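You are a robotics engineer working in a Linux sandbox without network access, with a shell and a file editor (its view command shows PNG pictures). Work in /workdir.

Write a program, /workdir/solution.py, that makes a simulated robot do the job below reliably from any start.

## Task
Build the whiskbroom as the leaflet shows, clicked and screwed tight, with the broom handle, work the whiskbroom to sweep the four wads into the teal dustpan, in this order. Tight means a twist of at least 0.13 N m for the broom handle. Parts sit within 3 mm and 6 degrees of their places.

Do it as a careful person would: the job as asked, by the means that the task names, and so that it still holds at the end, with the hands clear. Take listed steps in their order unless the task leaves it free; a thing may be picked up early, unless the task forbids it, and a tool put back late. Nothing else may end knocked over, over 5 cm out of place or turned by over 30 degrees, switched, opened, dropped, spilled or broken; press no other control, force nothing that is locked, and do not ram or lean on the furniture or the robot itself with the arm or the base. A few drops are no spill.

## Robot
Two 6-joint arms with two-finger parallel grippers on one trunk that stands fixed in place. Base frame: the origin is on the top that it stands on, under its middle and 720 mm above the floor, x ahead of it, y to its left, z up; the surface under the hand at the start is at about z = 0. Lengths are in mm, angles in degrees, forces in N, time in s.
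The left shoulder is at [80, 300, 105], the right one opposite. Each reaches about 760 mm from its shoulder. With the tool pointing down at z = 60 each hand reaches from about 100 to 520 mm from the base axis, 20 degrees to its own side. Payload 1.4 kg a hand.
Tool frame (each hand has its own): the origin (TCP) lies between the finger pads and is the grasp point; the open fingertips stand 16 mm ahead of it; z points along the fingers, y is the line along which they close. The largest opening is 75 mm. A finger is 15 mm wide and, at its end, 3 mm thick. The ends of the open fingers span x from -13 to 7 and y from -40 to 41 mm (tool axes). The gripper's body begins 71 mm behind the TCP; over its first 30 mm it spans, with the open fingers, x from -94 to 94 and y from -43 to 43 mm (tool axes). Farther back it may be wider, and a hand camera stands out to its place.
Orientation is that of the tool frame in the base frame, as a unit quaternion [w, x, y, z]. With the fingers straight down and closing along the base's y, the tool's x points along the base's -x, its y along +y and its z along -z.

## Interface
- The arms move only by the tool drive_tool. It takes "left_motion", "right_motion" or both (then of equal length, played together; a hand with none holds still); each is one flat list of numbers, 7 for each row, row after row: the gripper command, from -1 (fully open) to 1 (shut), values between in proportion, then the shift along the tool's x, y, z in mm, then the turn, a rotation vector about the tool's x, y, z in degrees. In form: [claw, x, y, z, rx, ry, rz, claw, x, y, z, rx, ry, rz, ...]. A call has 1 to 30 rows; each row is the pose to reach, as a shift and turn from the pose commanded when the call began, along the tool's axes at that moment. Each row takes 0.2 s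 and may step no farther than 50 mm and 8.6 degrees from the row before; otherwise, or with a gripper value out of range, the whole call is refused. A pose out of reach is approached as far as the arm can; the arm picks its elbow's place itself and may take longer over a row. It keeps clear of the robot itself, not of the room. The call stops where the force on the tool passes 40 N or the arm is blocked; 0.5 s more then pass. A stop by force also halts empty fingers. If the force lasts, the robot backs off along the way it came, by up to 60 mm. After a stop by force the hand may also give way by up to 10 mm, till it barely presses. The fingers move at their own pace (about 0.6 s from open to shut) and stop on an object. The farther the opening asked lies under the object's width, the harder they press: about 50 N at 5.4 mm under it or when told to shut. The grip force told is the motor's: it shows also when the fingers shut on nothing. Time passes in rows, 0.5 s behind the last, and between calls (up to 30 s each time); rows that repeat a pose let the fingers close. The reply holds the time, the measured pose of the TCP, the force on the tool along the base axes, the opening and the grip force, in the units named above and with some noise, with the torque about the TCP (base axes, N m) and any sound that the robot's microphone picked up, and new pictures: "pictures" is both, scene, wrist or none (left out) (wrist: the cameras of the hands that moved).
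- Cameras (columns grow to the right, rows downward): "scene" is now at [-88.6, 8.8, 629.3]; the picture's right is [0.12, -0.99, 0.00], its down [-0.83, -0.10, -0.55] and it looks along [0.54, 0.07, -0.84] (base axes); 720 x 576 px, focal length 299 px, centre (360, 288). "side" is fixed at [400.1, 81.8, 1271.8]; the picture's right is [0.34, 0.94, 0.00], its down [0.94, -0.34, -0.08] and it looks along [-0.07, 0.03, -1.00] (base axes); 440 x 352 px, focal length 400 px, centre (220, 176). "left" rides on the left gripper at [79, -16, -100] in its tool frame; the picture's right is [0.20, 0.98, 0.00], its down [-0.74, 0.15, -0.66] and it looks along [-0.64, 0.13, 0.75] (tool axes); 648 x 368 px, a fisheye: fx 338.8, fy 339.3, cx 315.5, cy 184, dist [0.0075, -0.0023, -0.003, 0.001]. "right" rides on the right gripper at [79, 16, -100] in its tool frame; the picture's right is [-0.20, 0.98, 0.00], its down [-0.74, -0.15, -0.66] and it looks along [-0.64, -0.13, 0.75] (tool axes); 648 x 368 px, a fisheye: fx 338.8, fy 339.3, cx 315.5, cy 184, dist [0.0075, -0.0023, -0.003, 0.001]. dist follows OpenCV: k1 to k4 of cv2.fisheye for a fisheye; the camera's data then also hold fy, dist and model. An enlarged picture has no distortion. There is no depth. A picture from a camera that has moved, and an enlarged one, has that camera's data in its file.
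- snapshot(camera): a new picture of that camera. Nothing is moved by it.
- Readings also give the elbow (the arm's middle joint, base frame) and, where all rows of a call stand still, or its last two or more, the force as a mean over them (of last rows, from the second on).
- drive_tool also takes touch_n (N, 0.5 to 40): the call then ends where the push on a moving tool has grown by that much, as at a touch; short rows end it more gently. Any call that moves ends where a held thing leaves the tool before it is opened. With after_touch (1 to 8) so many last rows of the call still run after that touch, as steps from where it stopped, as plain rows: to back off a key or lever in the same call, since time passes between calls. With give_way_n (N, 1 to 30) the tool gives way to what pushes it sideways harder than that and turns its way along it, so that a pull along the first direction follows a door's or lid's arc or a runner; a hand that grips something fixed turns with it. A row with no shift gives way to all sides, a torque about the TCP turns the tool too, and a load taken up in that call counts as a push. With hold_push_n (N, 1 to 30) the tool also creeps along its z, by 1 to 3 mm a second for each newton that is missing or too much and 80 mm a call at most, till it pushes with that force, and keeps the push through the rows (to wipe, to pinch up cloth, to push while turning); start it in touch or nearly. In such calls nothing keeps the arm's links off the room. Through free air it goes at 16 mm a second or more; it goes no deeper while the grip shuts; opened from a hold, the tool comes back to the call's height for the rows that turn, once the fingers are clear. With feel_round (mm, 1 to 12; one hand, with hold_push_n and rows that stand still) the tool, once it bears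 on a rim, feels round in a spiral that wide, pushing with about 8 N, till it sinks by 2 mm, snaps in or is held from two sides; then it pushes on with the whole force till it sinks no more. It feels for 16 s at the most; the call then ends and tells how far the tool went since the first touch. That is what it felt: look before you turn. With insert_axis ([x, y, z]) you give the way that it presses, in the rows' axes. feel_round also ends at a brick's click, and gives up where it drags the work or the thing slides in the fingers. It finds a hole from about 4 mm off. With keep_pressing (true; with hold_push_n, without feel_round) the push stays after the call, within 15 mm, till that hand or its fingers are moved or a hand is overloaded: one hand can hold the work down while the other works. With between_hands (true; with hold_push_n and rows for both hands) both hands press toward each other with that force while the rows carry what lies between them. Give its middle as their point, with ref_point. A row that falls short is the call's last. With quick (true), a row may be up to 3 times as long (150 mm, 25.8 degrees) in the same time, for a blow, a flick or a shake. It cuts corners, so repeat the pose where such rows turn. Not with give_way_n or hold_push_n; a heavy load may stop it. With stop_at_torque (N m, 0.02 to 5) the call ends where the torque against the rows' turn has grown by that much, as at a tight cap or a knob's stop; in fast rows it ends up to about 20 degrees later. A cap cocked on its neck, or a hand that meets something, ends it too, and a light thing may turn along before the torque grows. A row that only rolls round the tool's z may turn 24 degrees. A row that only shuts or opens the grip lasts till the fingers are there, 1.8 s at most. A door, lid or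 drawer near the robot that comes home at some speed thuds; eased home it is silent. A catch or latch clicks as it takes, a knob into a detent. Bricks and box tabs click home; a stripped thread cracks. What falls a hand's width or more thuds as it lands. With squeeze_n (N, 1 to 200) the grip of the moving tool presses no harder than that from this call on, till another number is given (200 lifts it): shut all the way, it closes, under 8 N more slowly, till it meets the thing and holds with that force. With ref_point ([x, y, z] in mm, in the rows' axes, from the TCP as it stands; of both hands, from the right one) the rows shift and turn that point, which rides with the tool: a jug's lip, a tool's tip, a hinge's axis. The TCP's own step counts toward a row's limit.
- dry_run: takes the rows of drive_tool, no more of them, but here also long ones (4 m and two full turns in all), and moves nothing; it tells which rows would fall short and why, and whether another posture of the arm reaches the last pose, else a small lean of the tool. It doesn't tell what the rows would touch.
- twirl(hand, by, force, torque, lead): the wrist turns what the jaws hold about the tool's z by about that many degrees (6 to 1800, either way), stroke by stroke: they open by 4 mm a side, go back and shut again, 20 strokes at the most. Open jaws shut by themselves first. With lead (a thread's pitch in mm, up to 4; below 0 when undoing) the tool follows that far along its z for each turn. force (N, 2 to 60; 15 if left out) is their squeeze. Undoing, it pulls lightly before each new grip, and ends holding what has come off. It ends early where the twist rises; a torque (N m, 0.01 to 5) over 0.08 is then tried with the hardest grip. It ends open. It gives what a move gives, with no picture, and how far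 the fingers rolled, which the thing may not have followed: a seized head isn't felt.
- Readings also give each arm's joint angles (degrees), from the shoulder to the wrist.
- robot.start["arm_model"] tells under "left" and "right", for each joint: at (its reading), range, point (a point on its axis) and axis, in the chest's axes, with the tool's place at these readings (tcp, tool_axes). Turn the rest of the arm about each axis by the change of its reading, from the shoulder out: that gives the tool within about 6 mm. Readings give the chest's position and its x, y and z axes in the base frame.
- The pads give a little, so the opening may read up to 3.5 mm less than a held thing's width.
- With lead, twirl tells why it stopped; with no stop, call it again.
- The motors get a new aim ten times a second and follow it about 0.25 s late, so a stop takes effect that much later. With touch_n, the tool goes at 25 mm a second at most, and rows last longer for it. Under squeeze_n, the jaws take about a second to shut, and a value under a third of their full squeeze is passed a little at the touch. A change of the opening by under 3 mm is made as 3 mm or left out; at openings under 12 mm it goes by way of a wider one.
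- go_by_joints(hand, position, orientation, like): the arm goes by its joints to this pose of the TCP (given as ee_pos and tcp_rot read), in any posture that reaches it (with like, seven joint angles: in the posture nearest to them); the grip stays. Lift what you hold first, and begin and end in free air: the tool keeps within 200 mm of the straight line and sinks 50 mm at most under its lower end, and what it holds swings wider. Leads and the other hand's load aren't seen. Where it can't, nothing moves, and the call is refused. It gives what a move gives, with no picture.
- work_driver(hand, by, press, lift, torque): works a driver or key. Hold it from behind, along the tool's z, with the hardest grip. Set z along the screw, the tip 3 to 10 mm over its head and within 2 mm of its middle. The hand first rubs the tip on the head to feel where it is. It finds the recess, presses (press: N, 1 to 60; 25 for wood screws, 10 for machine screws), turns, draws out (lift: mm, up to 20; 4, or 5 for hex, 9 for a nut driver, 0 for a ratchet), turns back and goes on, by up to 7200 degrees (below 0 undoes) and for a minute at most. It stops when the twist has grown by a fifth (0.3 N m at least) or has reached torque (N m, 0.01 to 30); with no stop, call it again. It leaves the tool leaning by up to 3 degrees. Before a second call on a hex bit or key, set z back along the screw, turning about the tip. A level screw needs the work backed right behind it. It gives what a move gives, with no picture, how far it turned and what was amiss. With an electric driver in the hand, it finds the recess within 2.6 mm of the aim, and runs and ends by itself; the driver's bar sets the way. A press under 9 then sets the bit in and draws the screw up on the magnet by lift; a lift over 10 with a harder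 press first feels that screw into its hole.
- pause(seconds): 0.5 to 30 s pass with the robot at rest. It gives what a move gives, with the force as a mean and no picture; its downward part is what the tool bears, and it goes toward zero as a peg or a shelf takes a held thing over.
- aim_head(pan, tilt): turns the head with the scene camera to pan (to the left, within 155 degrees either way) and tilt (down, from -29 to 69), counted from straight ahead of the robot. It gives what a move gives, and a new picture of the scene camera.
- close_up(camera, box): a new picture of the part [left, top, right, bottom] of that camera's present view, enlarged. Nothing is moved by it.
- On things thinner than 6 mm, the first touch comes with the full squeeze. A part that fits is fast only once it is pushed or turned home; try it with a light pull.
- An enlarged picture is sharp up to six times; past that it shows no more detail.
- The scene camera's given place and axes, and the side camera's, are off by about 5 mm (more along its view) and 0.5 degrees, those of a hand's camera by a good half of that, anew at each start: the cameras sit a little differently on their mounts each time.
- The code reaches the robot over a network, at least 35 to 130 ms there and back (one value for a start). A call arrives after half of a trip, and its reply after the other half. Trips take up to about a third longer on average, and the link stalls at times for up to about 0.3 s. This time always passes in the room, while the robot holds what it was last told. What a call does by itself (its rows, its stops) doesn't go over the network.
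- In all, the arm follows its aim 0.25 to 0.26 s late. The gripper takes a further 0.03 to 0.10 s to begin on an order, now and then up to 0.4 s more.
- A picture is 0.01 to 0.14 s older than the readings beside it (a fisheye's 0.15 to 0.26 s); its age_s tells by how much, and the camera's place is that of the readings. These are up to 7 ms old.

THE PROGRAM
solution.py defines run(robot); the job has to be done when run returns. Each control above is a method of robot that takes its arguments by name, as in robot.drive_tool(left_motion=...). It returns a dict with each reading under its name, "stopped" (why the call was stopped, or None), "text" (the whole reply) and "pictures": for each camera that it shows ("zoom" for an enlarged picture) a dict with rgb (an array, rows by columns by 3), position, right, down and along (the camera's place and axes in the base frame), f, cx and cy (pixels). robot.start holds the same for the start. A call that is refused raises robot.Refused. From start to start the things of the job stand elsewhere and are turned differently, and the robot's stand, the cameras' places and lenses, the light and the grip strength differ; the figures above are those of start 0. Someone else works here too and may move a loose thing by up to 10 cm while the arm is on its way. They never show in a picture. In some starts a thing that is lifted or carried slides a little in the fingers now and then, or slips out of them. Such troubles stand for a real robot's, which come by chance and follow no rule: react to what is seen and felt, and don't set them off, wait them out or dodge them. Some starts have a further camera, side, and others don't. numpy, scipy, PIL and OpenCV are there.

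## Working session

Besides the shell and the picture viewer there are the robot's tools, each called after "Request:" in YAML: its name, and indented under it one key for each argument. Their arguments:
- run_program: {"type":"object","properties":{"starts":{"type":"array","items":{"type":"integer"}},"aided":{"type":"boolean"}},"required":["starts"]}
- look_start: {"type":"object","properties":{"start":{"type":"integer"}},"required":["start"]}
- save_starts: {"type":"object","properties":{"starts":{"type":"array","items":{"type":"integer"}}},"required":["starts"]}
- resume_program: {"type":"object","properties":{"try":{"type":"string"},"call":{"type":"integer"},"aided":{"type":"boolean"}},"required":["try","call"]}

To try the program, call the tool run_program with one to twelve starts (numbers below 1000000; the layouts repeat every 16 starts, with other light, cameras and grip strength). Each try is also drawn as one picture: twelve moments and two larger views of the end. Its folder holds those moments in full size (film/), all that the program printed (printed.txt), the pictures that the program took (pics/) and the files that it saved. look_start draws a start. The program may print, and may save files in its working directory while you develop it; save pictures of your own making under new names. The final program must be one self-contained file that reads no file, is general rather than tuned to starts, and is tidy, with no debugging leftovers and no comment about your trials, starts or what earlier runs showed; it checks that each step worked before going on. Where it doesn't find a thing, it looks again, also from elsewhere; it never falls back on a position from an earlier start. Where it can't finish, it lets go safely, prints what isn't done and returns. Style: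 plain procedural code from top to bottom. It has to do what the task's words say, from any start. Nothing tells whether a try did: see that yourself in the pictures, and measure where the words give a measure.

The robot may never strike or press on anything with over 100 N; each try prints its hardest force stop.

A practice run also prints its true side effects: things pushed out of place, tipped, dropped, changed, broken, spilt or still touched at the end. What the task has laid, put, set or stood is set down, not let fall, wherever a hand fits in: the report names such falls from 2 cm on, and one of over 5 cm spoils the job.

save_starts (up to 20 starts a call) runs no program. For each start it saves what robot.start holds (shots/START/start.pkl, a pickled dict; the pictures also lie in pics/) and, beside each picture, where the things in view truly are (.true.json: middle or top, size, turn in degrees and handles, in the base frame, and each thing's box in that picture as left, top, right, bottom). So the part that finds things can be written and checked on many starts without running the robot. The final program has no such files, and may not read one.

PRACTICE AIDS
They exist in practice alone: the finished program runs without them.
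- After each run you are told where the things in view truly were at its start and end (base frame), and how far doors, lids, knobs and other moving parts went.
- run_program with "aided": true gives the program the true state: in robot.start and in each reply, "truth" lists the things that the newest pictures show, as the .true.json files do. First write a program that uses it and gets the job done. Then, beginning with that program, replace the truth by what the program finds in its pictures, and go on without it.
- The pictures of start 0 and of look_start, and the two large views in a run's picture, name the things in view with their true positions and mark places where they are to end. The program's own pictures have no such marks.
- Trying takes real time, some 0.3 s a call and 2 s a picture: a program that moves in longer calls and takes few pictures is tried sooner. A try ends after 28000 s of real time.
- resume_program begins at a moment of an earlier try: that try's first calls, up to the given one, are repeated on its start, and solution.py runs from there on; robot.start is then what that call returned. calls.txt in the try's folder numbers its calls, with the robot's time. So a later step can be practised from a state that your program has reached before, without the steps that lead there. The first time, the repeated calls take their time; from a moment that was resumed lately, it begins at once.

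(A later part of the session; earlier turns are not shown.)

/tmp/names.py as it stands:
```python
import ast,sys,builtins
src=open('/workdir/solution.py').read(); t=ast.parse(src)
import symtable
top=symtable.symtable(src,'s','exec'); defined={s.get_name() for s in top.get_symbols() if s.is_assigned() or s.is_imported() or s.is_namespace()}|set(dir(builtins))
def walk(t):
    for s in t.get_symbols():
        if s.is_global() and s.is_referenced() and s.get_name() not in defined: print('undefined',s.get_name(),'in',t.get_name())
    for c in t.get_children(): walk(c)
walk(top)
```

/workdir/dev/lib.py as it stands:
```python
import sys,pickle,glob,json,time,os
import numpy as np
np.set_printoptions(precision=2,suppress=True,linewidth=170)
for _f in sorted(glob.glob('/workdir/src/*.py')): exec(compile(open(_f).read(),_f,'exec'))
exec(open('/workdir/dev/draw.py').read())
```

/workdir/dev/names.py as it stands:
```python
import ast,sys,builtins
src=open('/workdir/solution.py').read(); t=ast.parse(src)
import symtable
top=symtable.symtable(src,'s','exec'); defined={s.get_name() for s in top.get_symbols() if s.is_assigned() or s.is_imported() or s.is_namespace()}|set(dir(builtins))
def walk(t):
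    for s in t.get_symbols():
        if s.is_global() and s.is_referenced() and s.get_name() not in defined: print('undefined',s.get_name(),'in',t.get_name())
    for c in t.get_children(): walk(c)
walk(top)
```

```bash
cd /workdir && cat dev/s4.py dev/t4.py dev/ck.py; (timeout 280 python dev/s6.py 30 40 still 2>&1 | tail -12) ; timeout 200 python dev/t4.py 040_start201 cap "[599,604,608,613]" 2>&1 | tail
```

```text
# why no plan: s4 RUN ck name
exec(open('dev/ck.py').read())
def terms(hand,joints,but,width):
    own=robot_balls(hand,joints,width); other=robot_balls(OTHER[hand],read_joints(OTHER[hand]),40); other=np.vstack([other[other[:,3]>0],other[other[:,3]==0][::12]+(0,0,0,8)])
    foot,ac=10,sum(len(g) for _,g in LINK_BALLS); gb=lambda a,b:(cdist(a[:,:3],b[:,:3])-a[:,3:]-b[:,3]).min(); free,cam=own[foot:],own[ac:ac+1]
    T={n:(gaps(t['planes'],free[:,:3])-free[:,3]).min() for n,t in world['things'].items() if n not in but}
    T.update(arms=gb(own,other)-40,links=gb(own[:ac],other[:ac])-58,wrist=wrist_reach(joints)-55,camfoot=gb(cam,own[:foot]),handfoot=gb(own[ac+1:],own[:foot])-10,camarm=gb(cam,own[foot:ac])+15)
    k=min(T,key=T.get); return k,round(T[k])
if __name__=='__main__':
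  load_ck(sys.argv[1],sys.argv[2]); name=sys.argv[3]
  for h in SIDE: set_joints(h,PARKED[h],40)
  ways=world['grips'][name]; print(pose_of(name).round(2))
  for hand in SIDE:
    here=lifting_station(name); goal=seat_station(name)
    for label,place in(('here',here),('goal',goal)):
        A=hopeful_costs(hand,name,place); out=[]
        for k in np.argsort(A,axis=None)[:int(sys.argv[4])]:
            t,g=np.unravel_index(k,A.shape)
            if np.isinf(A[t,g]): break
            tool=place['pose']@ways['twins'][t]@ways['tools'][g]; w=ways['widths'][g]
            js=[joints_for(hand,p) for p in [tool,backed(tool)]+[m@tool for m in place['moves']]]
            out.append('%s w%.0f %.1f %s'%(tf(tool),w,A[t,g],[None if j is None else terms(hand,j,(name,'table','mat'),w+15) for j in js]))
        print(hand,label,np.isfinite(A).sum()); print('\n'.join(out))
import sys; A=sys.argv
exec(open('dev/t2.py').read().split("if __name__")[0])
V=load(A[1]); name=A[2]; ns=eval(A[3]); views=[revive(v) for v in V if v['n'] in ns]
setup(views[-1]); guess=world['things'].pop(name)['pose']; middle=middle_of(name,guess)
def desc(p): return '%s tilt %.0f axis %.0f'%(middle_of(name,p).round(1),angle_between(p[:3,2],UP),heading(p[:3,2]))
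print('guess',desc(guess))
for g in ([guess],[]):
    pose,fit=best_pose(name,views,middle,g); print(desc(pose),round(fit,2))
small=patches(name,views,middle); print(len(small)); res=[]
for rest in PARTS[name]['rests']:
    for yaw in range(0,360,30):
        s=shift(*middle[:2],ground_level(middle))@turn_z(yaw)@rest; p=climb(name,small,s,[0,1,5])[1]; p,sh=refit(name,views,p)
        res.append((sh,colour_score(name,small,p),colour_match(name,views,p),height_over_ground(name,p),desc(p),p))
res.sort(key=lambda r:-r[0])
for r in res[:8]: print('%.2f %.0f %.2f %.1f'%r[:4],r[4])
print('colour of result',colour_score(name,small,pose))
sheet([draw_part(draw_part(v['rgb'].copy(),v,name,pose,(0,255,0)),v,name,res[0][5]) for v in views],4,'a',.5)
exec(open('/workdir/dev/lib.py').read())
from scipy.spatial.transform import Rotation as Rot
def set_joints(h,j,w=40):
    T=links(h,j)[-1]; world['reading'].update({h+'_ee_pos':T[:3,3],h+'_tcp_rot':Rot.from_matrix(T[:3,:3]).as_quat()[[3,0,1,2]],h+'_width':w}); arms[h]['aim']=np.array(j,float)
def load_ck(run,name):
    n,done,a,w,t=pickle.load(open(glob.glob(f'/workdir/runs/{run}*/ck_{name}.pkl')[0],'rb'))
    arms.clear(); arms.update(a); world.clear(); world.update(w); world['reading']={'t':0}
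    for h in SIDE: set_joints(h,arms[h]['aim'])
    if 'GRIPS_' not in globals(): globals()['GRIPS_']=all_grips()
    world['grips']=GRIPS_; world.setdefault('tried',[]); put_thing('table',[block((-900,900),(-900,1200),(-700,0))])
    return t
def tf(T): return 'h%.0f l%.0f %s'%(heading(T[:3,2]),angle_between(T[:3,2],-UP),'lo' if T[2,0]<0 else 'hi')
30 036_start131 cap [-150. -324.   13.] base [ 275. -281.] tilt 126 cost 30 nearest posts 39 3s
31 036_start139 cap [-102. -307.   15.] base [ 329. -309.] tilt 132 cost 25 nearest posts 21 2s
32 037_start160 cap [-119. -270.   16.] base [ 267. -226.] tilt 0 cost 16 nearest posts 3 2s
33 037_start161 cap [-145. -341.    7.] base [ 251. -308.] tilt 0 cost 16 nearest posts 55 2s
34 037_start162 cap [ -30. -329.    7.] base [ 333. -290.] tilt 0 cost 16 nearest posts 48 2s
35 037_start165 cap [-184. -233.   16.] base [ 231. -191.] tilt 0 cost 16 nearest posts 68 2s
36 037_start166 cap [  -0. -176.   16.] base [ 402. -138.] tilt 0 cost 16 nearest posts 66 2s
37 037_start167 cap [-112. -310.   15.] base [ 301. -271.] tilt 6 cost 16 nearest posts 24 0s
38 037_start169 cap [  53. -176.   13.] base [ 467. -138.] tilt 81 cost 21 nearest leaflet 11 2s
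39 037_start173 cap [-181. -333.    7.] base [ 281. -343.] tilt 0 cost 16 nearest posts 66 2s
0 of 10
3
0.62 1625 0.89 -0.4 [-69.   -0.4  21.5] tilt 89 axis 7
0.62 1625 0.89 -0.4 [-69.   -0.4  21.5] tilt 89 axis 7
0.62 1625 0.89 -0.4 [-69.   -0.4  21.5] tilt 89 axis 7
0.62 1625 0.89 -0.4 [-69.   -0.4  21.5] tilt 89 axis 7
0.62 1625 0.89 -0.4 [-69.   -0.4  21.5] tilt 89 axis 7
0.55 1560 0.87 -0.3 [-68.9  -0.6  21.5] tilt 90 axis 5
0.55 1563 0.87 -0.6 [-68.8  -0.5  21.4] tilt 88 axis 7
0.55 1563 0.87 -0.6 [-68.8  -0.5  21.4] tilt 88 axis 7
colour of result 1609.2327163815498
```

```bash
cd /workdir && timeout 200 python dev/t4.py 040_start201 cap "[599,604,608,613]" 2>&1 | head -3; (timeout 280 python dev/s6.py 70 80 tumble 2>&1 | tail -12) & (timeout 280 python dev/s6.py 110 120 tumble 2>&1 | tail -12); wait
```

```text
guess [-68.9   0.1  21.8] tilt 90 axis -174
[-69.   -0.4  21.9] tilt 89 axis 7 0.78
[-68.9  -0.4  21.8] tilt 90 axis 7 0.78
0 of 10
110 036_start131 cap [-245. -331.   13.] base [ 180. -286.] tilt 124 cost 41 nearest posts 128 19s
119 037_start173 cap [-192. -429.   13.] base [ 270. -439.] tilt 124 cost inf nearest wall 49 6s
1 of 10
```

```bash
cd /workdir && cat src/55_grip.py src/60_start.py
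```

```text
# ---------------------------------------------------------------- choosing a grip


def hand_balls(width):
    finger = FINGER_SKIN + (0, width / 2, 0)
    return np.vstack([HAND_BALLS, balls(finger, 0), balls(finger * (1, -1, 1), 0)])


def grips(name, twins, firm, weak=(), axis=np.eye(4)):
    """The ways to hold a part, firm ones and such as only carry it, and the turns that leave it looking the same.

    Each kind is the height on the axis that is gripped, how far along the pads that is,
    the width there, the headings from which it may be taken, and a cost.
    """
    solids = placed_planes(PARTS[name]["shape"], np.eye(4))
    options = []
    for kind in [*firm, *weak]:
        height, depth, width, headings, cost = kind
        around = hand_balls(width + 3)
        for toward in headings:
            for lean in range(-132, 133, 3):
                tool = axis @ leaning((0, 0, height), toward, lean) @ shift(0, 0, -depth)
                if (gaps(solids, carry(tool, around[:, :3])) - 1.2 * around[:, 3]).min() > 0:
                    options.append((tool, width, cost + abs(lean) / 40, kind in weak))
    return {**dict(zip(("tools", "widths", "costs", "weak"), map(np.array, zip(*options)))), "twins": np.array(twins)}


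def tipped(name, tool):
    """The tool's pose for setting a squat part down on the edge of its foot, from where it falls upright."""
    excess = angle_between(tool[:3, 2], -UP) - (45 if tool[2, 0] < 0 else 28)
    pose = turn(np.clip(excess, 0, 42) * unit(np.cross(UP, tool[:3, 2])))
    return shift(0, 0, -carry(pose, PARTS[name]["shape"][0]["corners"])[:, 2].min()) @ pose @ tool


def all_grips():
    half, round_ = [np.eye(4), turn_z(180)], [turn_z(yaw) for yaw in range(0, 360, 10)]

    def flipped(height):
        return round_ + [shift(0, 0, height) @ turn_x(180) @ twin for twin in round_]

    sides = ((24.4, [0]), (18, [90]))
    tuft = grips(TUFTS[0], half, [(92, depth, *side, cost) for side in sides for depth, cost in ((9, 0), (12, 2))],
                 [(60, 11, 21, [0], 4)])
    cap = grips("cap", half, [(10.6, 9, 25, range(0, 180, 10), 0), (6, 10, 25, range(0, 180, 10), 0)])
    cap["tipped"] = np.array([tipped("cap", tool) for tool in cap["tools"]])
    return {"shoulder": grips("shoulder", half, [(34, 6, 30, [90], 0)], [(68, depth, 10, range(0, 180, 15), cost) for depth, cost in ((7, 3), (11.5, 6))]),
            "collar": grips("collar", flipped(12), [(10.6, 9, 29, [0], 0), (6, 9, 29, [0], 0), (8, 12, 29, [0], 2)]),
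            "handle": grips("handle", round_, [(48, 6, 21, [0], 0), (48, 10, 21, [0], 2)]),
            "sleeve": grips("sleeve", flipped(47), [(24, 6, 25.5, [0], 0), (38, 6, 25.5, [0], 0.5), (24, 10, 25.5, [0], 2)]),
            "cap": cap,
            "broom": grips("broom", half, [(170, 6, 21, range(-10, 11, 5), 0)]),
            "dustpan": grips("dustpan", half[:1], [(way, 6, 26, range(0, 360, 10), way / 20) for way in (22, 40, 60)], axis=PAN_HANDLE),
            **{name: tuft for name in TUFTS}}


FLOORS = ("table", "mat", "holders")
SPARE_WIDTH = 15


def backed(tool, way=35):
    """The pose from which the tool comes to a grip."""
    return shift(way * unit(UP - tool[:3, 2])) @ tool


def station(pose, *moves, weak=0.0, steepest=180, tools="tools"):
    """A place for a part, with the motions that the hand must be able to make with it there.

    weak is what a weak grip costs there, steepest the lean beyond which the tool pushes badly,
    and tools tells whether the part may be tipped.
    """
    return {"pose": pose, "moves": moves or (shift(0, 0, 40),), "weak": weak, "steepest": steepest, "tools": tools}


def hopeful_costs(hand, name, place):
    """What each grip on each twin of the part costs at a station, as far as reach and the ground tell."""
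    ways = world["grips"][name]
    tools = place["pose"] @ ways["twins"][:, None] @ ways[place["tools"]]
    joints = rough_joints(hand, tools)
    room = ease(joints)
    ok = room > 2.5
    for move in place["moves"]:
        room[ok] = np.minimum(room[ok], ease(rough_joints(hand, move @ tools[ok])))
        ok = room > 2.5
    half = np.broadcast_to(ways["widths"], ok.shape)[ok][:, None, None] / 2 + SPARE_WIDTH / 2
    corners = np.array([(x, side * y, z, 0, side) for side in (-1, 1) for x, y, z in ((6.5, 3, 15.5), (-6.5, 3, 15.5), (-94, 25, -51))]
                       + [(*carry(camera_mount(hand, arms[hand]["calibration"]), (0, 0, -10)), 21, 0)])
    points = corners[:, :3] + half * np.outer(corners[:, 4], (0, 1, 0))
    points = points @ tools[ok][:, :3, :3].transpose(0, 2, 1) + tools[ok][:, None, :3, 3]
    floors = [planes for floor in FLOORS for planes in world["things"][floor]["planes"]]
    heights = gaps(floors, points.reshape(-1, 3)).reshape(-1, len(corners)) - corners[:, 3]
    costs = np.full(ok.shape, np.inf)
    costs[ok] = np.where(heights.min(1) > 0, 2 / (heights.min(1).clip(0) + 0.5) + 20 / room[ok] + 12 / (heights[:, 2:].min(1, initial=99, where=corners[2:, 2] < 0).clip(0) + 2)
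                         + 10 * np.abs(tools[ok][:, 2, 1]) + np.abs(joints[ok][:, 4] - 90) / 30, np.inf)
    leans = np.degrees(np.arccos(-tools[..., 2, 2].clip(-1, 1)))
    for tool in place.get("tried", ()):
        costs += 3 * (np.abs(tools - tool) < (0.3, 0.3, 0.3, 15)).all((-2, -1))
    return costs + np.where(ways["weak"], place["weak"], 0) + (leans - place["steepest"]).clip(0) / 2


def crowding(hand, name, place, tool, width):
    """What it costs that other things are near when the tool grips the part at a station."""
    clearance = clearance_test(hand, (name,) + FLOORS[:2], width + SPARE_WIDTH)
    gap = 10.0
    for pose in [tool, backed(tool), backed(tool, 15)] + [move @ tool for move in place["moves"]]:
        joints = joints_for(hand, pose)
        gap = min(gap, -1 if joints is None else clearance(joints))
        if gap < 1:
            return np.inf
    return 10 / gap - 1


def spare_stations(name):
    """Free places where a part can be put down to be taken in another way."""
    part = PARTS[name]
    spots = [] if name == "dustpan" else [(-125, -40, MAT_TOP), (-125, 50, MAT_TOP)]
    if name == "broom":
        spots = [(x, y, MAT_TOP * (y < 300)) for x, y in ((-125, -10), (-150, -10), (-125, -60), (-200, 500))]
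    points = skin(part["shape"], 12)
    others = all_solids((name,) + FLOORS)
    places = []
    for rest in part["rests"]:
        upright = rest[2, 2] > 0.99
        if upright and name in TUFTS + ["broom"]:
            continue
        round_ = upright and len(world["grips"][name]["twins"]) > 2
        for spot in spots:
            for yaw in range(0, 1 if round_ else 180 if upright else 360, 10 if upright else 30):
                pose = shift(spot) @ turn_z(yaw) @ rest
                if gaps(others, carry(pose, points)).min() > 15:
                    places.append(station(pose, tools="tipped" if upright and name == "cap" else "tools"))
    return places


def plan_move(hand, name, here, goal):
    """Choose how to take a part and where to bring it: to the goal, or to where it can be taken better.

    Gives the tool's pose for the grip, the width gripped, the part's new pose, whether that is the goal,
    and the cost of the whole way.
    """
    ways = world["grips"][name]
    places = [here, goal]
    costs = np.array([hopeful_costs(hand, name, place) for place in places]) + ways["costs"] / 2
    best, checked, spares = costs.min(1), set(), None
    for _ in range(3000):
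        to_go, take_up = [best[1]], []
        for _ in range(3 * (len(places) > 2)):
            take_up.append(best[2:] + to_go[-1])
            to_go.append((best[2:] + take_up[-1].min(1)[:, None]).min(0) + 8)
        totals = best[0] + np.array(to_go)
        if totals.min() > 22 and spares is None:
            spares = spare_stations(name)
            places += spares
            costs = np.array([*costs, *(hopeful_costs(hand, name, place) + ways["costs"] / 2 for place in spares)])
            best = costs.min(1)
            continue
        if totals.min() == np.inf:
            break
        regrips, grip = np.unravel_index(totals.argmin(), totals.shape)
        chain = [(0, grip)]
        for later in take_up[:regrips][::-1]:
            via = (best[2:, grip] + later.min(1)).argmin()
            chain += [(via + 2, grip), (via + 2, later[via].argmin())]
            grip = chain[-1][1]
        chain = [(i, costs[i, :, grip].argmin(), grip) for i, grip in chain + [(1, grip)]]
        tools = [places[i]["pose"] @ ways["twins"][twin] @ ways[places[i]["tools"]][grip] for i, twin, grip in chain]
        if checked.issuperset(chain):
            return tools[0], ways["widths"][chain[0][2]], tools[1] @ inverse(tools[0]) @ here["pose"], regrips == 0, totals.min()
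        for (i, twin, grip), tool in zip(chain, tools):
            if (i, twin, grip) not in checked:
                checked.add((i, twin, grip))
                costs[i, twin, grip] += crowding(hand, name, places[i], tool, ways["widths"][grip])
                best[i, grip] = costs[i, :, grip].min()
    raise Trouble(f"the {hand} hand found no way to take the {name}")


def lifting_station(name):
    """The station where a part is now; grips that were tried there before cost more."""
    return {**station(pose_of(name), shift(0, 0, 100 if name == "broom" else 45)), "tried": world["tried"]}


def effort(hand, name, goal):
    """What it would cost a hand to bring a part to its station; infinite if it cannot."""
    try:
        return plan_move(hand, name, lifting_station(name), goal)[-1]
    except Trouble:
        return np.inf


# ---------------------------------------------------------------- getting ready

PARTS_MIDDLE = np.array([-50, -270, 12.0])
LOOSE = ["shoulder", "sleeve", "collar", "cap"]


def begin(robot):
    """Set up what is known of the arms and the room before anything is seen."""
    world.clear()
    world.update({"robot": robot, "reading": robot.start, "things": {}, "margin": 25.0, "built": ["bar"], "heard": "",
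                  "last seen": {name: PARTS_MIDDLE for name in PARTS}, "in holder": {"handle", *TUFTS}, "searches": 0,
                  "put on": None, "tried": []})
    for hand in SIDE:
        lens = robot.start["pictures"][hand]
        camera = shift(lens["position"])
        camera[:3, :3] = np.array([lens["right"], lens["down"], lens["along"]]).T
        left, _, right = np.linalg.svd(camera[:3, :3])
        camera[:3, :3] = left @ right
        arms[hand] = {"calibration": CALIBRATION_GUESS.copy(), "doubt": np.diag(CALIBRATION_DOUBT ** 2), "fixes": [],
                      "aim": read_joints(hand), "lag": np.zeros(6), "pull": np.zeros(6), "claw": -1.0,
                      "watching": False, "first": read_joints(hand),
                      "mount": inverse(read_pose(hand)) @ camera, "load": np.zeros((0, 4)),
                      "lens": (lens["f"], (lens["cx"], lens["cy"]), lens["rgb"].shape[:2])}
    put_thing("table", [block((-900, 900), (-900, 1200), (-700, 0))])
    put_thing("mat", [MAT])
    put_thing("posts", POSTS + [SPARE_PEG])
    put_thing("parts' space", [block((-260, 130), (-410, -110), (0, 130))])
    put_thing("dustpan's space", [block((-220, 330), (320, 720), (0, 80))])
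    put_part("bar", np.eye(4))
    put_thing("holders", HOLDER_BLOCKS)
    for name, (x, y) in zip(TUFTS, HOLDERS):
        put_part(name, shift(x, y, MAT_TOP))
    put_part("handle", shift(HANDLE_PEG))
    put_room("left")
    world["grips"] = all_grips()


# Joint angles from which each hand's camera sees the mat and the jig, well above everything.
SURVEY = {"left": [(40, -3, 87, 79, 92, 24), (51, 29, 53, 81, 99, 64), (12, -5, 109, 45, 42, 56),
                   (22, 16, 80, 81, 72, -34), (65, 3, 96, 75, 120, -103), (76, -47, 135, 46, 123, -98)],
          "right": [(53, 9, 79, 78, 93, 32), (44, 31, 48, 80, 95, 80), (-11, -13, 109, 72, 36, 2),
                    (28, 20, 74, 77, 36, -18), (73, 10, 93, 84, 125, -80), (55, -22, 110, 68, 102, -106)]}


def put_room(hand):
    """Note the fixed surroundings and the space behind the jig, which are known from the robot's foot."""
    base = base_pose(arms[hand]["calibration"])
    first = arms[hand]["first"]
    base[:3, 3] += tool_at(hand, first)[:3, 3] - carry(base, links(hand, first)[-1][:3, 3])
    jig = inverse(base)[0, 3]
    put_thing("room", [block((jig + 290, 900), (-900, 1200), (0, 900)), box(30, 30, 0, 700), box(55, 55, 0, 40)], base)
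    put_thing("wall", WALL, base @ shift(0, NEAREST_WALL, 0))
    put_thing("edge's space", [block((-300, 900), (770, 900), (0, 20))], base)
    put_thing("cloth's space", [solid([(jig + x, y, z) for x, z in ((95, 0), (95, 70), (200, 115), (290, 115), (290, 0))
                                       for y in (100, 335)])], base)
    put_thing("leaflet's space", [solid([(x, y, z) for x, z in ((450, 0), (620, 275), (700, 0), (700, 275))
                                         for y in (-480, 110)])], base)


def find_kit(hand):
    """Look at the kit from several sides until the arm knows where it stands."""
    views = []
    for joints in SURVEY[hand]:
        travel(hand, np.array(joints, float))
        rest(hand)
        views.append(take_picture(hand))
        views[-1]["fixed"] = fix_on_kit(views[-1])
    for view in views:
        view["fixed"] = view["fixed"] or fix_on_kit(view)
    if sum(view["fixed"] for view in views) < 3:
        raise Trouble(f"the {hand} camera did not find the kit")
    learn_grey(hand, [view for view in views if view["fixed"]])
    put_room(hand)
    world["survey"] = views


def rise():
    """Lift both hands out from among the things."""
    for hand in SIDE:
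        play(hand, timed(hand, [arms[hand]["aim"], arms[hand]["aim"] - (0, 22, 0, 0, 0, 0)], 0.7))


def park(hand):
    if np.abs(arms[hand]["aim"] - PARKED[hand]).max() > 1:
        travel(hand, PARKED[hand])


def find_loose_parts():
    """Find the leaflet and the parts that lie about."""
    wide = []
    for toward in ((0.3, 0.1, -1), (0.1, -0.6, -1), (0.7, 0.5, -1)):
        go_to_look("right", PARTS_MIDDLE, 250, 330, toward, slack=15)
        wide.append(take_picture("right", PARTS_MIDDLE, 250))
        fix_on_kit(wide[-1])
    find_leaflet(world["survey"] + wide)
    find_wall(wide)
    find_parts(LOOSE, wide, PARTS_MIDDLE, 260)
    world["things"].pop("parts' space", None)
    world["margin"] = 12.0
```

```bash
cd /workdir && ./mk e10 && python dev/names.py
```

```text
(no output)
```

Request:
run_program:
  starts: [197,201,203,211,215,217,218,220]
  aided: true

```text
start 197: the program ran to its end; ended at 1960 s after 998 calls; force stops 0; side effects: none; picture: runs/041_start197/film.png
truly, at the start (base frame, mm): bristle bar middle [415.0, 40.0, 95.0], turned -90.0 degrees; broom collar middle [279.0, -319.0, 6.0], turned -38.0 degrees; grip sleeve middle [293.0, -205.0, 33.0], turned -38.0 degrees; bristle tuft middle [375.0, 315.0, 58.0], turned -90.0 degrees; bristle tuft middle [375.0, 255.0, 58.0], turned -90.0 degrees; bristle tuft middle [375.0, 195.0, 58.0], turned -90.0 degrees; bristle tuft middle [265.0, 315.0, 58.0], turned -90.0 degrees; bristle tuft middle [265.0, 255.0, 58.0], turned -90.0 degrees; bristle tuft middle [265.0, 195.0, 58.0], turned -90.0 degrees; broom shoulder middle [392.0, -272.0, 22.0], turned -101.0 degrees; broom handle middle [320.0, -150.0, 67.0], turned -90.0 degrees; hanging cap middle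 [231.0, -193.0, 22.0], turned -112.0 degrees; teal dustpan middle [518.0, 480.0, 32.0], turned 173.0 degrees; orange tissue wad middle [313.0, 439.0, 13.0], turned 169.0 degrees; whiskbroom leaflet middle [572.0, -154.0, 133.0], turned -88.0 degrees; red tissue wad middle [243.0, 432.0, 13.0], turned 4.0 degrees
truly, at the end (base frame, mm): bristle bar middle [235.0, -26.0, 24.0], turned -30.0 degrees; broom collar middle [268.0, 31.0, 23.0], turned 152.0 degrees; grip sleeve middle [313.0, 108.0, 22.0], turned 153.0 degrees; bristle tuft middle [164.0, -20.0, 25.0], turned -30.0 degrees; bristle tuft middle [186.0, -33.0, 25.0], turned -30.0 degrees; bristle tuft middle [208.0, -46.0, 25.0], turned -30.0 degrees; bristle tuft middle [274.0, -85.0, 25.0], turned -30.0 degrees; bristle tuft middle [252.0, -72.0, 25.0], turned -30.0 degrees; bristle tuft middle [230.0, -59.0, 25.0], turned -30.0 degrees; broom shoulder middle [257.0, 12.0, 24.0], turned 150.0 degrees; broom handle middle [300.0, 85.0, 22.0], turned 149.0 degrees; hanging cap middle [333.0, 141.0, 21.0], turned 150.0 degrees; teal dustpan middle [546.0, 480.0, 32.0], turned 177.0 degrees; orange tissue wad middle [481.0, 441.0, 18.0], turned 84.0 degrees; red tissue wad middle [489.0, 473.0, 16.0], turned -77.0 degrees; purple tissue wad middle [493.0, 515.0, 19.0], turned -72.0 degrees

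start 201: the program ran to its end; ended at 1935 s after 935 calls; force stops 0; side effects: none; picture: runs/041_start201/film.png
truly, at the start (base frame, mm): bristle bar middle [415.0, 40.0, 95.0], turned -90.0 degrees; broom collar middle [343.0, -339.0, 6.0], turned 71.0 degrees; grip sleeve middle [294.0, -259.0, 33.0], turned -36.0 degrees; bristle tuft middle [375.0, 315.0, 58.0], turned -90.0 degrees; bristle tuft middle [375.0, 255.0, 58.0], turned -90.0 degrees; bristle tuft middle [375.0, 195.0, 58.0], turned -90.0 degrees; bristle tuft middle [265.0, 315.0, 58.0], turned -90.0 degrees; bristle tuft middle [265.0, 255.0, 58.0], turned -90.0 degrees; bristle tuft middle [265.0, 195.0, 58.0], turned -90.0 degrees; broom shoulder middle [400.0, -173.0, 47.0], turned -90.0 degrees; broom handle middle [320.0, -150.0, 67.0], turned -90.0 degrees; hanging cap middle [474.0, -138.0, 12.0], turned -96.0 degrees; teal dustpan middle [518.0, 479.0, 32.0], turned 178.0 degrees; orange tissue wad middle [316.0, 443.0, 13.0], turned 171.0 degrees; small yellow t-shirt middle [606.0, 229.0, 32.0], its own corners (two of the hem, then the upper outer ends) [[527.0, 225.0, 1.0], [599.0, 233.0, 1.0], [655.0, 131.0, 1.0], [551.0, 306.0, 1.0]], the middle of its top edge [690.0, 206.0, 5.0], 21% lying open; red tissue wad middle [233.0, 428.0, 13.0], turned 6.0 degrees
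truly, at the end (base frame, mm): bristle bar middle [232.0, -26.0, 24.0], turned -30.0 degrees; broom collar middle [265.0, 31.0, 23.0], turned 150.0 degrees; grip sleeve middle [309.0, 109.0, 22.0], turned -30.0 degrees; bristle tuft middle [161.0, -21.0, 25.0], turned -30.0 degrees; bristle tuft middle [184.0, -33.0, 25.0], turned -30.0 degrees; bristle tuft middle [206.0, -46.0, 25.0], turned -30.0 degrees; bristle tuft middle [272.0, -84.0, 25.0], turned -30.0 degrees; bristle tuft middle [250.0, -72.0, 25.0], turned -30.0 degrees; bristle tuft middle [228.0, -59.0, 25.0], turned -30.0 degrees; broom shoulder middle [254.0, 12.0, 24.0], turned -30.0 degrees; broom handle middle [297.0, 86.0, 22.0], turned 150.0 degrees; hanging cap middle [328.0, 141.0, 21.0], turned 150.0 degrees; teal dustpan middle [518.0, 479.0, 32.0], turned 178.0 degrees; red tissue wad middle [471.0, 462.0, 17.0], turned -83.0 degrees; green tissue wad middle [473.0, 517.0, 15.0], turned -138.0 degrees; purple tissue wad middle [474.0, 546.0, 18.0], turned 84.0 degrees

start 203: the program ran to its end; ended at 1217 s after 633 calls; force stops 0; side effects: none; picture: runs/041_start203/film.png
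truly, at the start (base frame, mm): bristle bar middle [448.0, -8.0, 95.0], turned -93.0 degrees; broom collar middle [275.0, -251.0, 15.0], turned 21.0 degrees; grip sleeve middle [422.0, -350.0, 24.0], turned -143.0 degrees; bristle tuft middle [421.0, 269.0, 58.0], turned -93.0 degrees; bristle tuft middle [419.0, 209.0, 58.0], turned -93.0 degrees; bristle tuft middle [416.0, 149.0, 58.0], turned -93.0 degrees; bristle tuft middle [312.0, 274.0, 58.0], turned -93.0 degrees; bristle tuft middle [309.0, 214.0, 58.0], turned -93.0 degrees; bristle tuft middle [306.0, 155.0, 58.0], turned -93.0 degrees; broom shoulder middle [437.0, -206.0, 23.0], turned -121.0 degrees; broom handle middle [344.0, -193.0, 67.0], turned -93.0 degrees; hanging cap middle [332.0, -313.0, 18.0], turned 48.0 degrees; teal dustpan middle [577.0, 426.0, 32.0], turned -177.0 degrees; orange tissue wad middle [377.0, 406.0, 13.0], turned 156.0 degrees; red tissue wad middle [290.0, 414.0, 13.0], turned 9.0 degrees; purple tissue wad middle [374.0, 475.0, 14.0], turned -18.0 degrees
truly, at the end (base frame, mm): bristle bar middle [266.0, -66.0, 24.0], turned -33.0 degrees; broom collar middle [302.0, -11.0, 24.0], turned 147.0 degrees; grip sleeve middle [351.0, 64.0, 22.0], turned -33.0 degrees; bristle tuft middle [196.0, -56.0, 25.0], turned -33.0 degrees; bristle tuft middle [217.0, -70.0, 25.0], turned -33.0 degrees; bristle tuft middle [238.0, -85.0, 25.0], turned -33.0 degrees; bristle tuft middle [302.0, -127.0, 25.0], turned -33.0 degrees; bristle tuft middle [281.0, -113.0, 25.0], turned -33.0 degrees; bristle tuft middle [260.0, -99.0, 25.0], turned -33.0 degrees; broom shoulder middle [290.0, -29.0, 24.0], turned 147.0 degrees; broom handle middle [337.0, 42.0, 22.0], turned 146.0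 degrees; hanging cap middle [372.0, 95.0, 21.0], turned 147.0 degrees; teal dustpan middle [577.0, 426.0, 32.0], turned -177.0 degrees; whiskbroom leaflet middle [642.0, -260.0, 133.0], turned -86.0 degrees; purple tissue wad middle [527.0, 491.0, 18.0], turned 91.0 degrees; green tissue wad middle [529.0, 453.0, 18.0], turned 49.0 degrees

start 211: the program ran to its end; ended at 1870 s after 941 calls; force stops 0; side effects: none; picture: runs/041_start211/film.png
truly, at the start (base frame, mm): bristle bar middle [432.0, 39.0, 95.0], turned -91.0 degrees; broom collar middle [286.0, -171.0, 15.0], turned -57.0 degrees; grip sleeve middle [365.0, -240.0, 33.0], turned 150.0 degrees; bristle tuft middle [397.0, 314.0, 58.0], turned -91.0 degrees; bristle tuft middle [396.0, 254.0, 58.0], turned -91.0 degrees; bristle tuft middle [395.0, 194.0, 58.0], turned -91.0 degrees; bristle tuft middle [288.0, 317.0, 58.0], turned -91.0 degrees; bristle tuft middle [286.0, 257.0, 58.0], turned -91.0 degrees; bristle tuft middle [285.0, 197.0, 58.0], turned -91.0 degrees; broom shoulder middle [435.0, -205.0, 23.0], turned 94.0 degrees; broom handle middle [333.0, -149.0, 67.0], turned -91.0 degrees; hanging cap middle [276.0, -287.0, 9.0], turned -160.0 degrees; teal dustpan middle [557.0, 549.0, 32.0], turned 97.0 degrees; orange tissue wad middle [364.0, 452.0, 13.0], turned 167.0 degrees; red tissue wad middle [288.0, 438.0, 13.0], turned 27.0 degrees; green tissue wad middle [295.0, 512.0, 13.0], turned 8.0 degrees
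truly, at the end (base frame, mm): bristle bar middle [241.0, 34.0, 24.0], turned 89.0 degrees; broom collar middle [307.0, 32.0, 24.0], turned 88.0 degrees; grip sleeve middle [397.0, 31.0, 22.0], turned -92.0 degrees; bristle tuft middle [210.0, -29.0, 24.0], turned 89.0 degrees; bristle tuft middle [210.0, -4.0, 25.0], turned 89.0 degrees; bristle tuft middle [211.0, 22.0, 25.0], turned 89.0 degrees; bristle tuft middle [212.0, 98.0, 25.0], turned 89.0 degrees; bristle tuft middle [212.0, 73.0, 25.0], turned 89.0 degrees; bristle tuft middle [211.0, 47.0, 25.0], turned 89.0 degrees; broom shoulder middle [285.0, 33.0, 24.0], turned -91.0 degrees; broom handle middle [371.0, 31.0, 23.0], turned -92.0 degrees; hanging cap middle [435.0, 29.0, 22.0], turned 89.0 degrees; teal dustpan middle [585.0, 503.0, 32.0], turned -173.0 degrees; purple tissue wad middle [516.0, 531.0, 19.0], turned -45.0 degrees; red tissue wad middle [525.0, 465.0, 17.0], turned 2.0 degrees; orange tissue wad middle [526.0, 434.0, 17.0], turned 102.0 degrees

start 215: the program ran to its end; ended at 1189 s after 601 calls; force stops 0; side effects: none; picture: runs/041_start215/film.png
truly, at the start (base frame, mm): bristle bar middle [415.0, 40.0, 95.0], turned -90.0 degrees; broom collar middle [420.0, -303.0, 6.0], turned -69.0 degrees; grip sleeve middle [226.0, -138.0, 33.0], turned -157.0 degrees; bristle tuft middle [375.0, 315.0, 58.0], turned -90.0 degrees; bristle tuft middle [375.0, 255.0, 58.0], turned -90.0 degrees; bristle tuft middle [375.0, 195.0, 58.0], turned -90.0 degrees; bristle tuft middle [265.0, 315.0, 58.0], turned -90.0 degrees; bristle tuft middle [265.0, 255.0, 58.0], turned -90.0 degrees; bristle tuft middle [265.0, 195.0, 58.0], turned -90.0 degrees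; broom shoulder middle [400.0, -173.0, 47.0], turned -90.0 degrees; broom handle middle [320.0, -150.0, 67.0], turned -90.0 degrees; hanging cap middle [304.0, -274.0, 17.0], turned -15.0 degrees; teal dustpan middle [518.0, 494.0, 32.0], turned 165.0 degrees; orange tissue wad middle [326.0, 440.0, 13.0], turned 163.0 degrees; small yellow t-shirt middle [606.0, 229.0, 32.0], its own corners (two of the hem, then the upper outer ends) [[527.0, 225.0, 1.0], [599.0, 233.0, 1.0], [655.0, 131.0, 1.0], [551.0, 306.0, 1.0]], the middle of its top edge [690.0, 206.0, 5.0], 21% lying open; red tissue wad middle [251.0, 443.0, 13.0], turned 13.0 degrees
truly, at the end (base frame, mm): bristle bar middle [232.0, -27.0, 24.0], turned -30.0 degrees; broom collar middle [265.0, 30.0, 23.0], turned -30.0 degrees; grip sleeve middle [310.0, 107.0, 24.0], turned -30.0 degrees; bristle tuft middle [162.0, -22.0, 24.0], turned -30.0 degrees; bristle tuft middle [184.0, -34.0, 24.0], turned -30.0 degrees; bristle tuft middle [206.0, -47.0, 24.0], turned -30.0 degrees; bristle tuft middle [272.0, -86.0, 24.0], turned -30.0 degrees; bristle tuft middle [250.0, -73.0, 24.0], turned -30.0 degrees; bristle tuft middle [228.0, -60.0, 24.0], turned -30.0 degrees; broom shoulder middle [254.0, 11.0, 24.0], turned -30.0 degrees; broom handle middle [297.0, 84.0, 24.0], turned 150.0 degrees; hanging cap middle [330.0, 140.0, 24.0], turned 150.0 degrees; teal dustpan middle [518.0, 494.0, 32.0], turned 165.0 degrees; orange tissue wad middle [469.0, 471.0, 14.0], turned 81.0 degrees; red tissue wad middle [476.0, 441.0, 16.0], turned -132.0 degrees; purple tissue wad middle [497.0, 482.0, 18.0], turned -53.0 degrees

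start 217: the program ran to its end; ended at 1606 s after 773 calls; force stops 0; side effects: none; picture: runs/041_start217/film.png
truly, at the start (base frame, mm): bristle bar middle [415.0, 40.0, 95.0], turned -90.0 degrees; broom collar middle [343.0, -339.0, 6.0], turned 71.0 degrees; grip sleeve middle [294.0, -259.0, 33.0], turned -36.0 degrees; bristle tuft middle [375.0, 315.0, 58.0], turned -90.0 degrees; bristle tuft middle [375.0, 255.0, 58.0], turned -90.0 degrees; bristle tuft middle [375.0, 195.0, 58.0], turned -90.0 degrees; bristle tuft middle [265.0, 315.0, 58.0], turned -90.0 degrees; bristle tuft middle [265.0, 255.0, 58.0], turned -90.0 degrees; bristle tuft middle [265.0, 195.0, 58.0], turned -90.0 degrees; broom shoulder middle [400.0, -173.0, 47.0], turned -90.0 degrees; broom handle middle [320.0, -150.0, 67.0], turned -90.0 degrees; hanging cap middle [474.0, -138.0, 12.0], turned -96.0 degrees; teal dustpan middle [518.0, 479.0, 32.0], turned 178.0 degrees; orange tissue wad middle [316.0, 443.0, 13.0], turned 171.0 degrees; small yellow t-shirt middle [606.0, 229.0, 32.0], its own corners (two of the hem, then the upper outer ends) [[527.0, 225.0, 1.0], [599.0, 233.0, 1.0], [655.0, 131.0, 1.0], [551.0, 306.0, 1.0]], the middle of its top edge [690.0, 206.0, 5.0], 21% lying open; red tissue wad middle [233.0, 428.0, 13.0], turned 6.0 degrees
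truly, at the end (base frame, mm): bristle bar middle [233.0, -26.0, 24.0], turned -30.0 degrees; broom collar middle [266.0, 32.0, 23.0], turned 149.0 degrees; grip sleeve middle [312.0, 109.0, 22.0], turned -31.0 degrees; bristle tuft middle [162.0, -19.0, 25.0], turned -30.0 degrees; bristle tuft middle [184.0, -32.0, 25.0], turned -30.0 degrees; bristle tuft middle [206.0, -45.0, 25.0], turned -30.0 degrees; bristle tuft middle [272.0, -84.0, 25.0], turned -30.0 degrees; bristle tuft middle [250.0, -71.0, 25.0], turned -30.0 degrees; bristle tuft middle [228.0, -58.0, 25.0], turned -30.0 degrees; broom shoulder middle [255.0, 13.0, 24.0], turned -30.0 degrees; broom handle middle [298.0, 86.0, 22.0], turned 149.0 degrees; hanging cap middle [331.0, 141.0, 21.0], turned -30.0 degrees; teal dustpan middle [518.0, 479.0, 32.0], turned 178.0 degrees; green tissue wad middle [470.0, 475.0, 17.0], turned 50.0 degrees; purple tissue wad middle [477.0, 519.0, 18.0], turned -72.0 degrees; red tissue wad middle [472.0, 430.0, 17.0], turned 29.0 degrees

start 218: the program ran to its end; ended at 2066 s after 1032 calls; force stops 0; side effects: none; picture: runs/041_start218/film.png
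truly, at the start (base frame, mm): bristle bar middle [408.0, 56.0, 95.0], turned -89.0 degrees; broom collar middle [390.0, -324.0, 6.0], turned -37.0 degrees; grip sleeve middle [465.0, -206.0, 12.0], turned 91.0 degrees; bristle tuft middle [365.0, 331.0, 58.0], turned -89.0 degrees; bristle tuft middle [366.0, 271.0, 58.0], turned -89.0 degrees; bristle tuft middle [366.0, 211.0, 58.0], turned -89.0 degrees; bristle tuft middle [255.0, 330.0, 58.0], turned -89.0 degrees; bristle tuft middle [256.0, 270.0, 58.0], turned -89.0 degrees; bristle tuft middle [256.0, 210.0, 58.0], turned -89.0 degrees; broom shoulder middle [251.0, -133.0, 23.0], turned -96.0 degrees; broom handle middle [315.0, -135.0, 67.0], turned -89.0 degrees; hanging cap middle [338.0, -350.0, 13.0], turned -75.0 degrees; teal dustpan middle [518.0, 510.0, 32.0], turned 166.0 degrees; orange tissue wad middle [327.0, 423.0, 13.0], turned 163.0 degrees; small yellow t-shirt middle [606.0, 229.0, 32.0], its own corners (two of the hem, then the upper outer ends) [[527.0, 225.0, 1.0], [599.0, 233.0, 1.0], [655.0, 131.0, 1.0], [551.0, 306.0, 1.0]], the middle of its top edge [690.0, 206.0, 5.0], 21% lying open; red tissue wad middle [235.0, 442.0, 13.0], turned -29.0 degrees
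truly, at the end (base frame, mm): bristle bar middle [228.0, -12.0, 24.0], turned -30.0 degrees; broom collar middle [261.0, 45.0, 23.0], turned 154.0 degrees; grip sleeve middle [306.0, 123.0, 22.0], turned 150.0 degrees; bristle tuft middle [158.0, -6.0, 25.0], turned -30.0 degrees; bristle tuft middle [180.0, -19.0, 25.0], turned -30.0 degrees; bristle tuft middle [202.0, -32.0, 25.0], turned -30.0 degrees; bristle tuft middle [268.0, -70.0, 25.0], turned -30.0 degrees; bristle tuft middle [246.0, -57.0, 25.0], turned -30.0 degrees; bristle tuft middle [224.0, -45.0, 25.0], turned -30.0 degrees; broom shoulder middle [250.0, 26.0, 24.0], turned 150.0 degrees; broom handle middle [293.0, 100.0, 22.0], turned 149.0 degrees; hanging cap middle [325.0, 155.0, 21.0], turned 150.0 degrees; teal dustpan middle [518.0, 510.0, 32.0], turned 166.0 degrees; red tissue wad middle [462.0, 470.0, 17.0], turned -95.0 degrees; orange tissue wad middle [473.0, 506.0, 17.0], turned -164.0 degrees; green tissue wad middle [484.0, 553.0, 16.0], turned -109.0 degrees

start 220: the program ran to its end; ended at 1239 s after 621 calls; force stops 0; side effects: none; picture: runs/041_start220/film.png
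truly, at the start (base frame, mm): bristle bar middle [366.0, 36.0, 95.0], turned -94.0 degrees; broom collar middle [278.0, -211.0, 15.0], turned -79.0 degrees; grip sleeve middle [452.0, -194.0, 24.0], turned 135.0 degrees; bristle tuft middle [347.0, 313.0, 58.0], turned -94.0 degrees; bristle tuft middle [343.0, 253.0, 58.0], turned -94.0 degrees; bristle tuft middle [338.0, 193.0, 58.0], turned -94.0 degrees; bristle tuft middle [237.0, 321.0, 58.0], turned -94.0 degrees; bristle tuft middle [233.0, 262.0, 58.0], turned -94.0 degrees; bristle tuft middle [228.0, 202.0, 58.0], turned -94.0 degrees; broom shoulder middle [335.0, -175.0, 47.0], turned -94.0 degrees; broom handle middle [257.0, -146.0, 67.0], turned -94.0 degrees; hanging cap middle [372.0, -344.0, 13.0], turned -140.0 degrees; teal dustpan middle [532.0, 526.0, 32.0], turned -176.0 degrees; orange tissue wad middle [298.0, 448.0, 13.0], turned 145.0 degrees; small yellow t-shirt middle [606.0, 229.0, 32.0], its own corners (two of the hem, then the upper outer ends) [[527.0, 225.0, 1.0], [599.0, 233.0, 1.0], [655.0, 131.0, 1.0], [551.0, 306.0, 1.0]], the middle of its top edge [690.0, 206.0, 5.0], 21% lying open; whiskbroom leaflet middle [602.0, -139.0, 133.0], turned -90.0 degrees
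truly, at the end (base frame, mm): bristle bar middle [182.0, -17.0, 24.0], turned -35.0 degrees; broom collar middle [220.0, 37.0, 23.0], turned -36.0 degrees; grip sleeve middle [272.0, 110.0, 22.0], turned 140.0 degrees; bristle tuft middle [113.0, -5.0, 24.0], turned -35.0 degrees; bristle tuft middle [134.0, -20.0, 24.0], turned -35.0 degrees; bristle tuft middle [155.0, -34.0, 25.0], turned -35.0 degrees; bristle tuft middle [217.0, -79.0, 25.0], turned -35.0 degrees; bristle tuft middle [196.0, -64.0, 25.0], turned -35.0 degrees; bristle tuft middle [175.0, -49.0, 25.0], turned -35.0 degrees; broom shoulder middle [208.0, 19.0, 24.0], turned -35.0 degrees; broom handle middle [257.0, 89.0, 23.0], turned 145.0 degrees; hanging cap middle [294.0, 141.0, 22.0], turned -35.0 degrees; teal dustpan middle [532.0, 526.0, 32.0], turned -176.0 degrees; red tissue wad middle [491.0, 501.0, 17.0], turned -76.0 degrees; orange tissue wad middle [495.0, 464.0, 17.0], turned 97.0 degrees; purple tissue wad middle [492.0, 534.0, 18.0], turned -54.0 degrees
```

```bash
cd /workdir; cp -r src v/src_041; for r in runs/041*; do echo == $r; grep "PRINT\|GAVE\|ALL DONE\|STOP\|Trace\|Error" $r/log.txt | cut -c1-170 | head -20; done
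```

```text
== runs/041_start197
[680 t=1303 cpu=168] PRINT the cap could not be taken the right way
[782 t=1511 cpu=218] PRINT the cap could not be taken the right way
[885 t=1726 cpu=269] PRINT the cap could not be taken the right way
[995 t=1951 cpu=301] ALL DONE
== runs/041_start201
[626 t=1272 cpu=184] PRINT the cap could not be taken the right way
[732 t=1501 cpu=236] PRINT the cap could not be taken the right way
[835 t=1722 cpu=288] PRINT the cap could not be taken the right way
[932 t=1927 cpu=318] ALL DONE
== runs/041_start203
[630 t=1208 cpu=167] ALL DONE
== runs/041_start211
[590 t=1135 cpu=121] PRINT the cap did not click
[678 t=1286 cpu=138] PRINT the broom is not where it was seen
[699 t=1317 cpu=145] PRINT the broom is not where it was seen
[938 t=1862 cpu=234] ALL DONE
== runs/041_start215
[598 t=1180 cpu=142] ALL DONE
== runs/041_start217
[665 t=1372 cpu=209] PRINT the cap could not be taken the right way
[770 t=1598 cpu=242] ALL DONE
== runs/041_start218
[550 t=1046 cpu=120] PRINT the sleeve did not go on
[682 t=1322 cpu=195] PRINT the cap could not be taken the right way
[789 t=1536 cpu=246] PRINT the cap could not be taken the right way
[893 t=1758 cpu=299] PRINT the cap could not be taken the right way
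[1029 t=2057 cpu=342] ALL DONE
== runs/041_start220
[618 t=1229 cpu=141] ALL DONE
```

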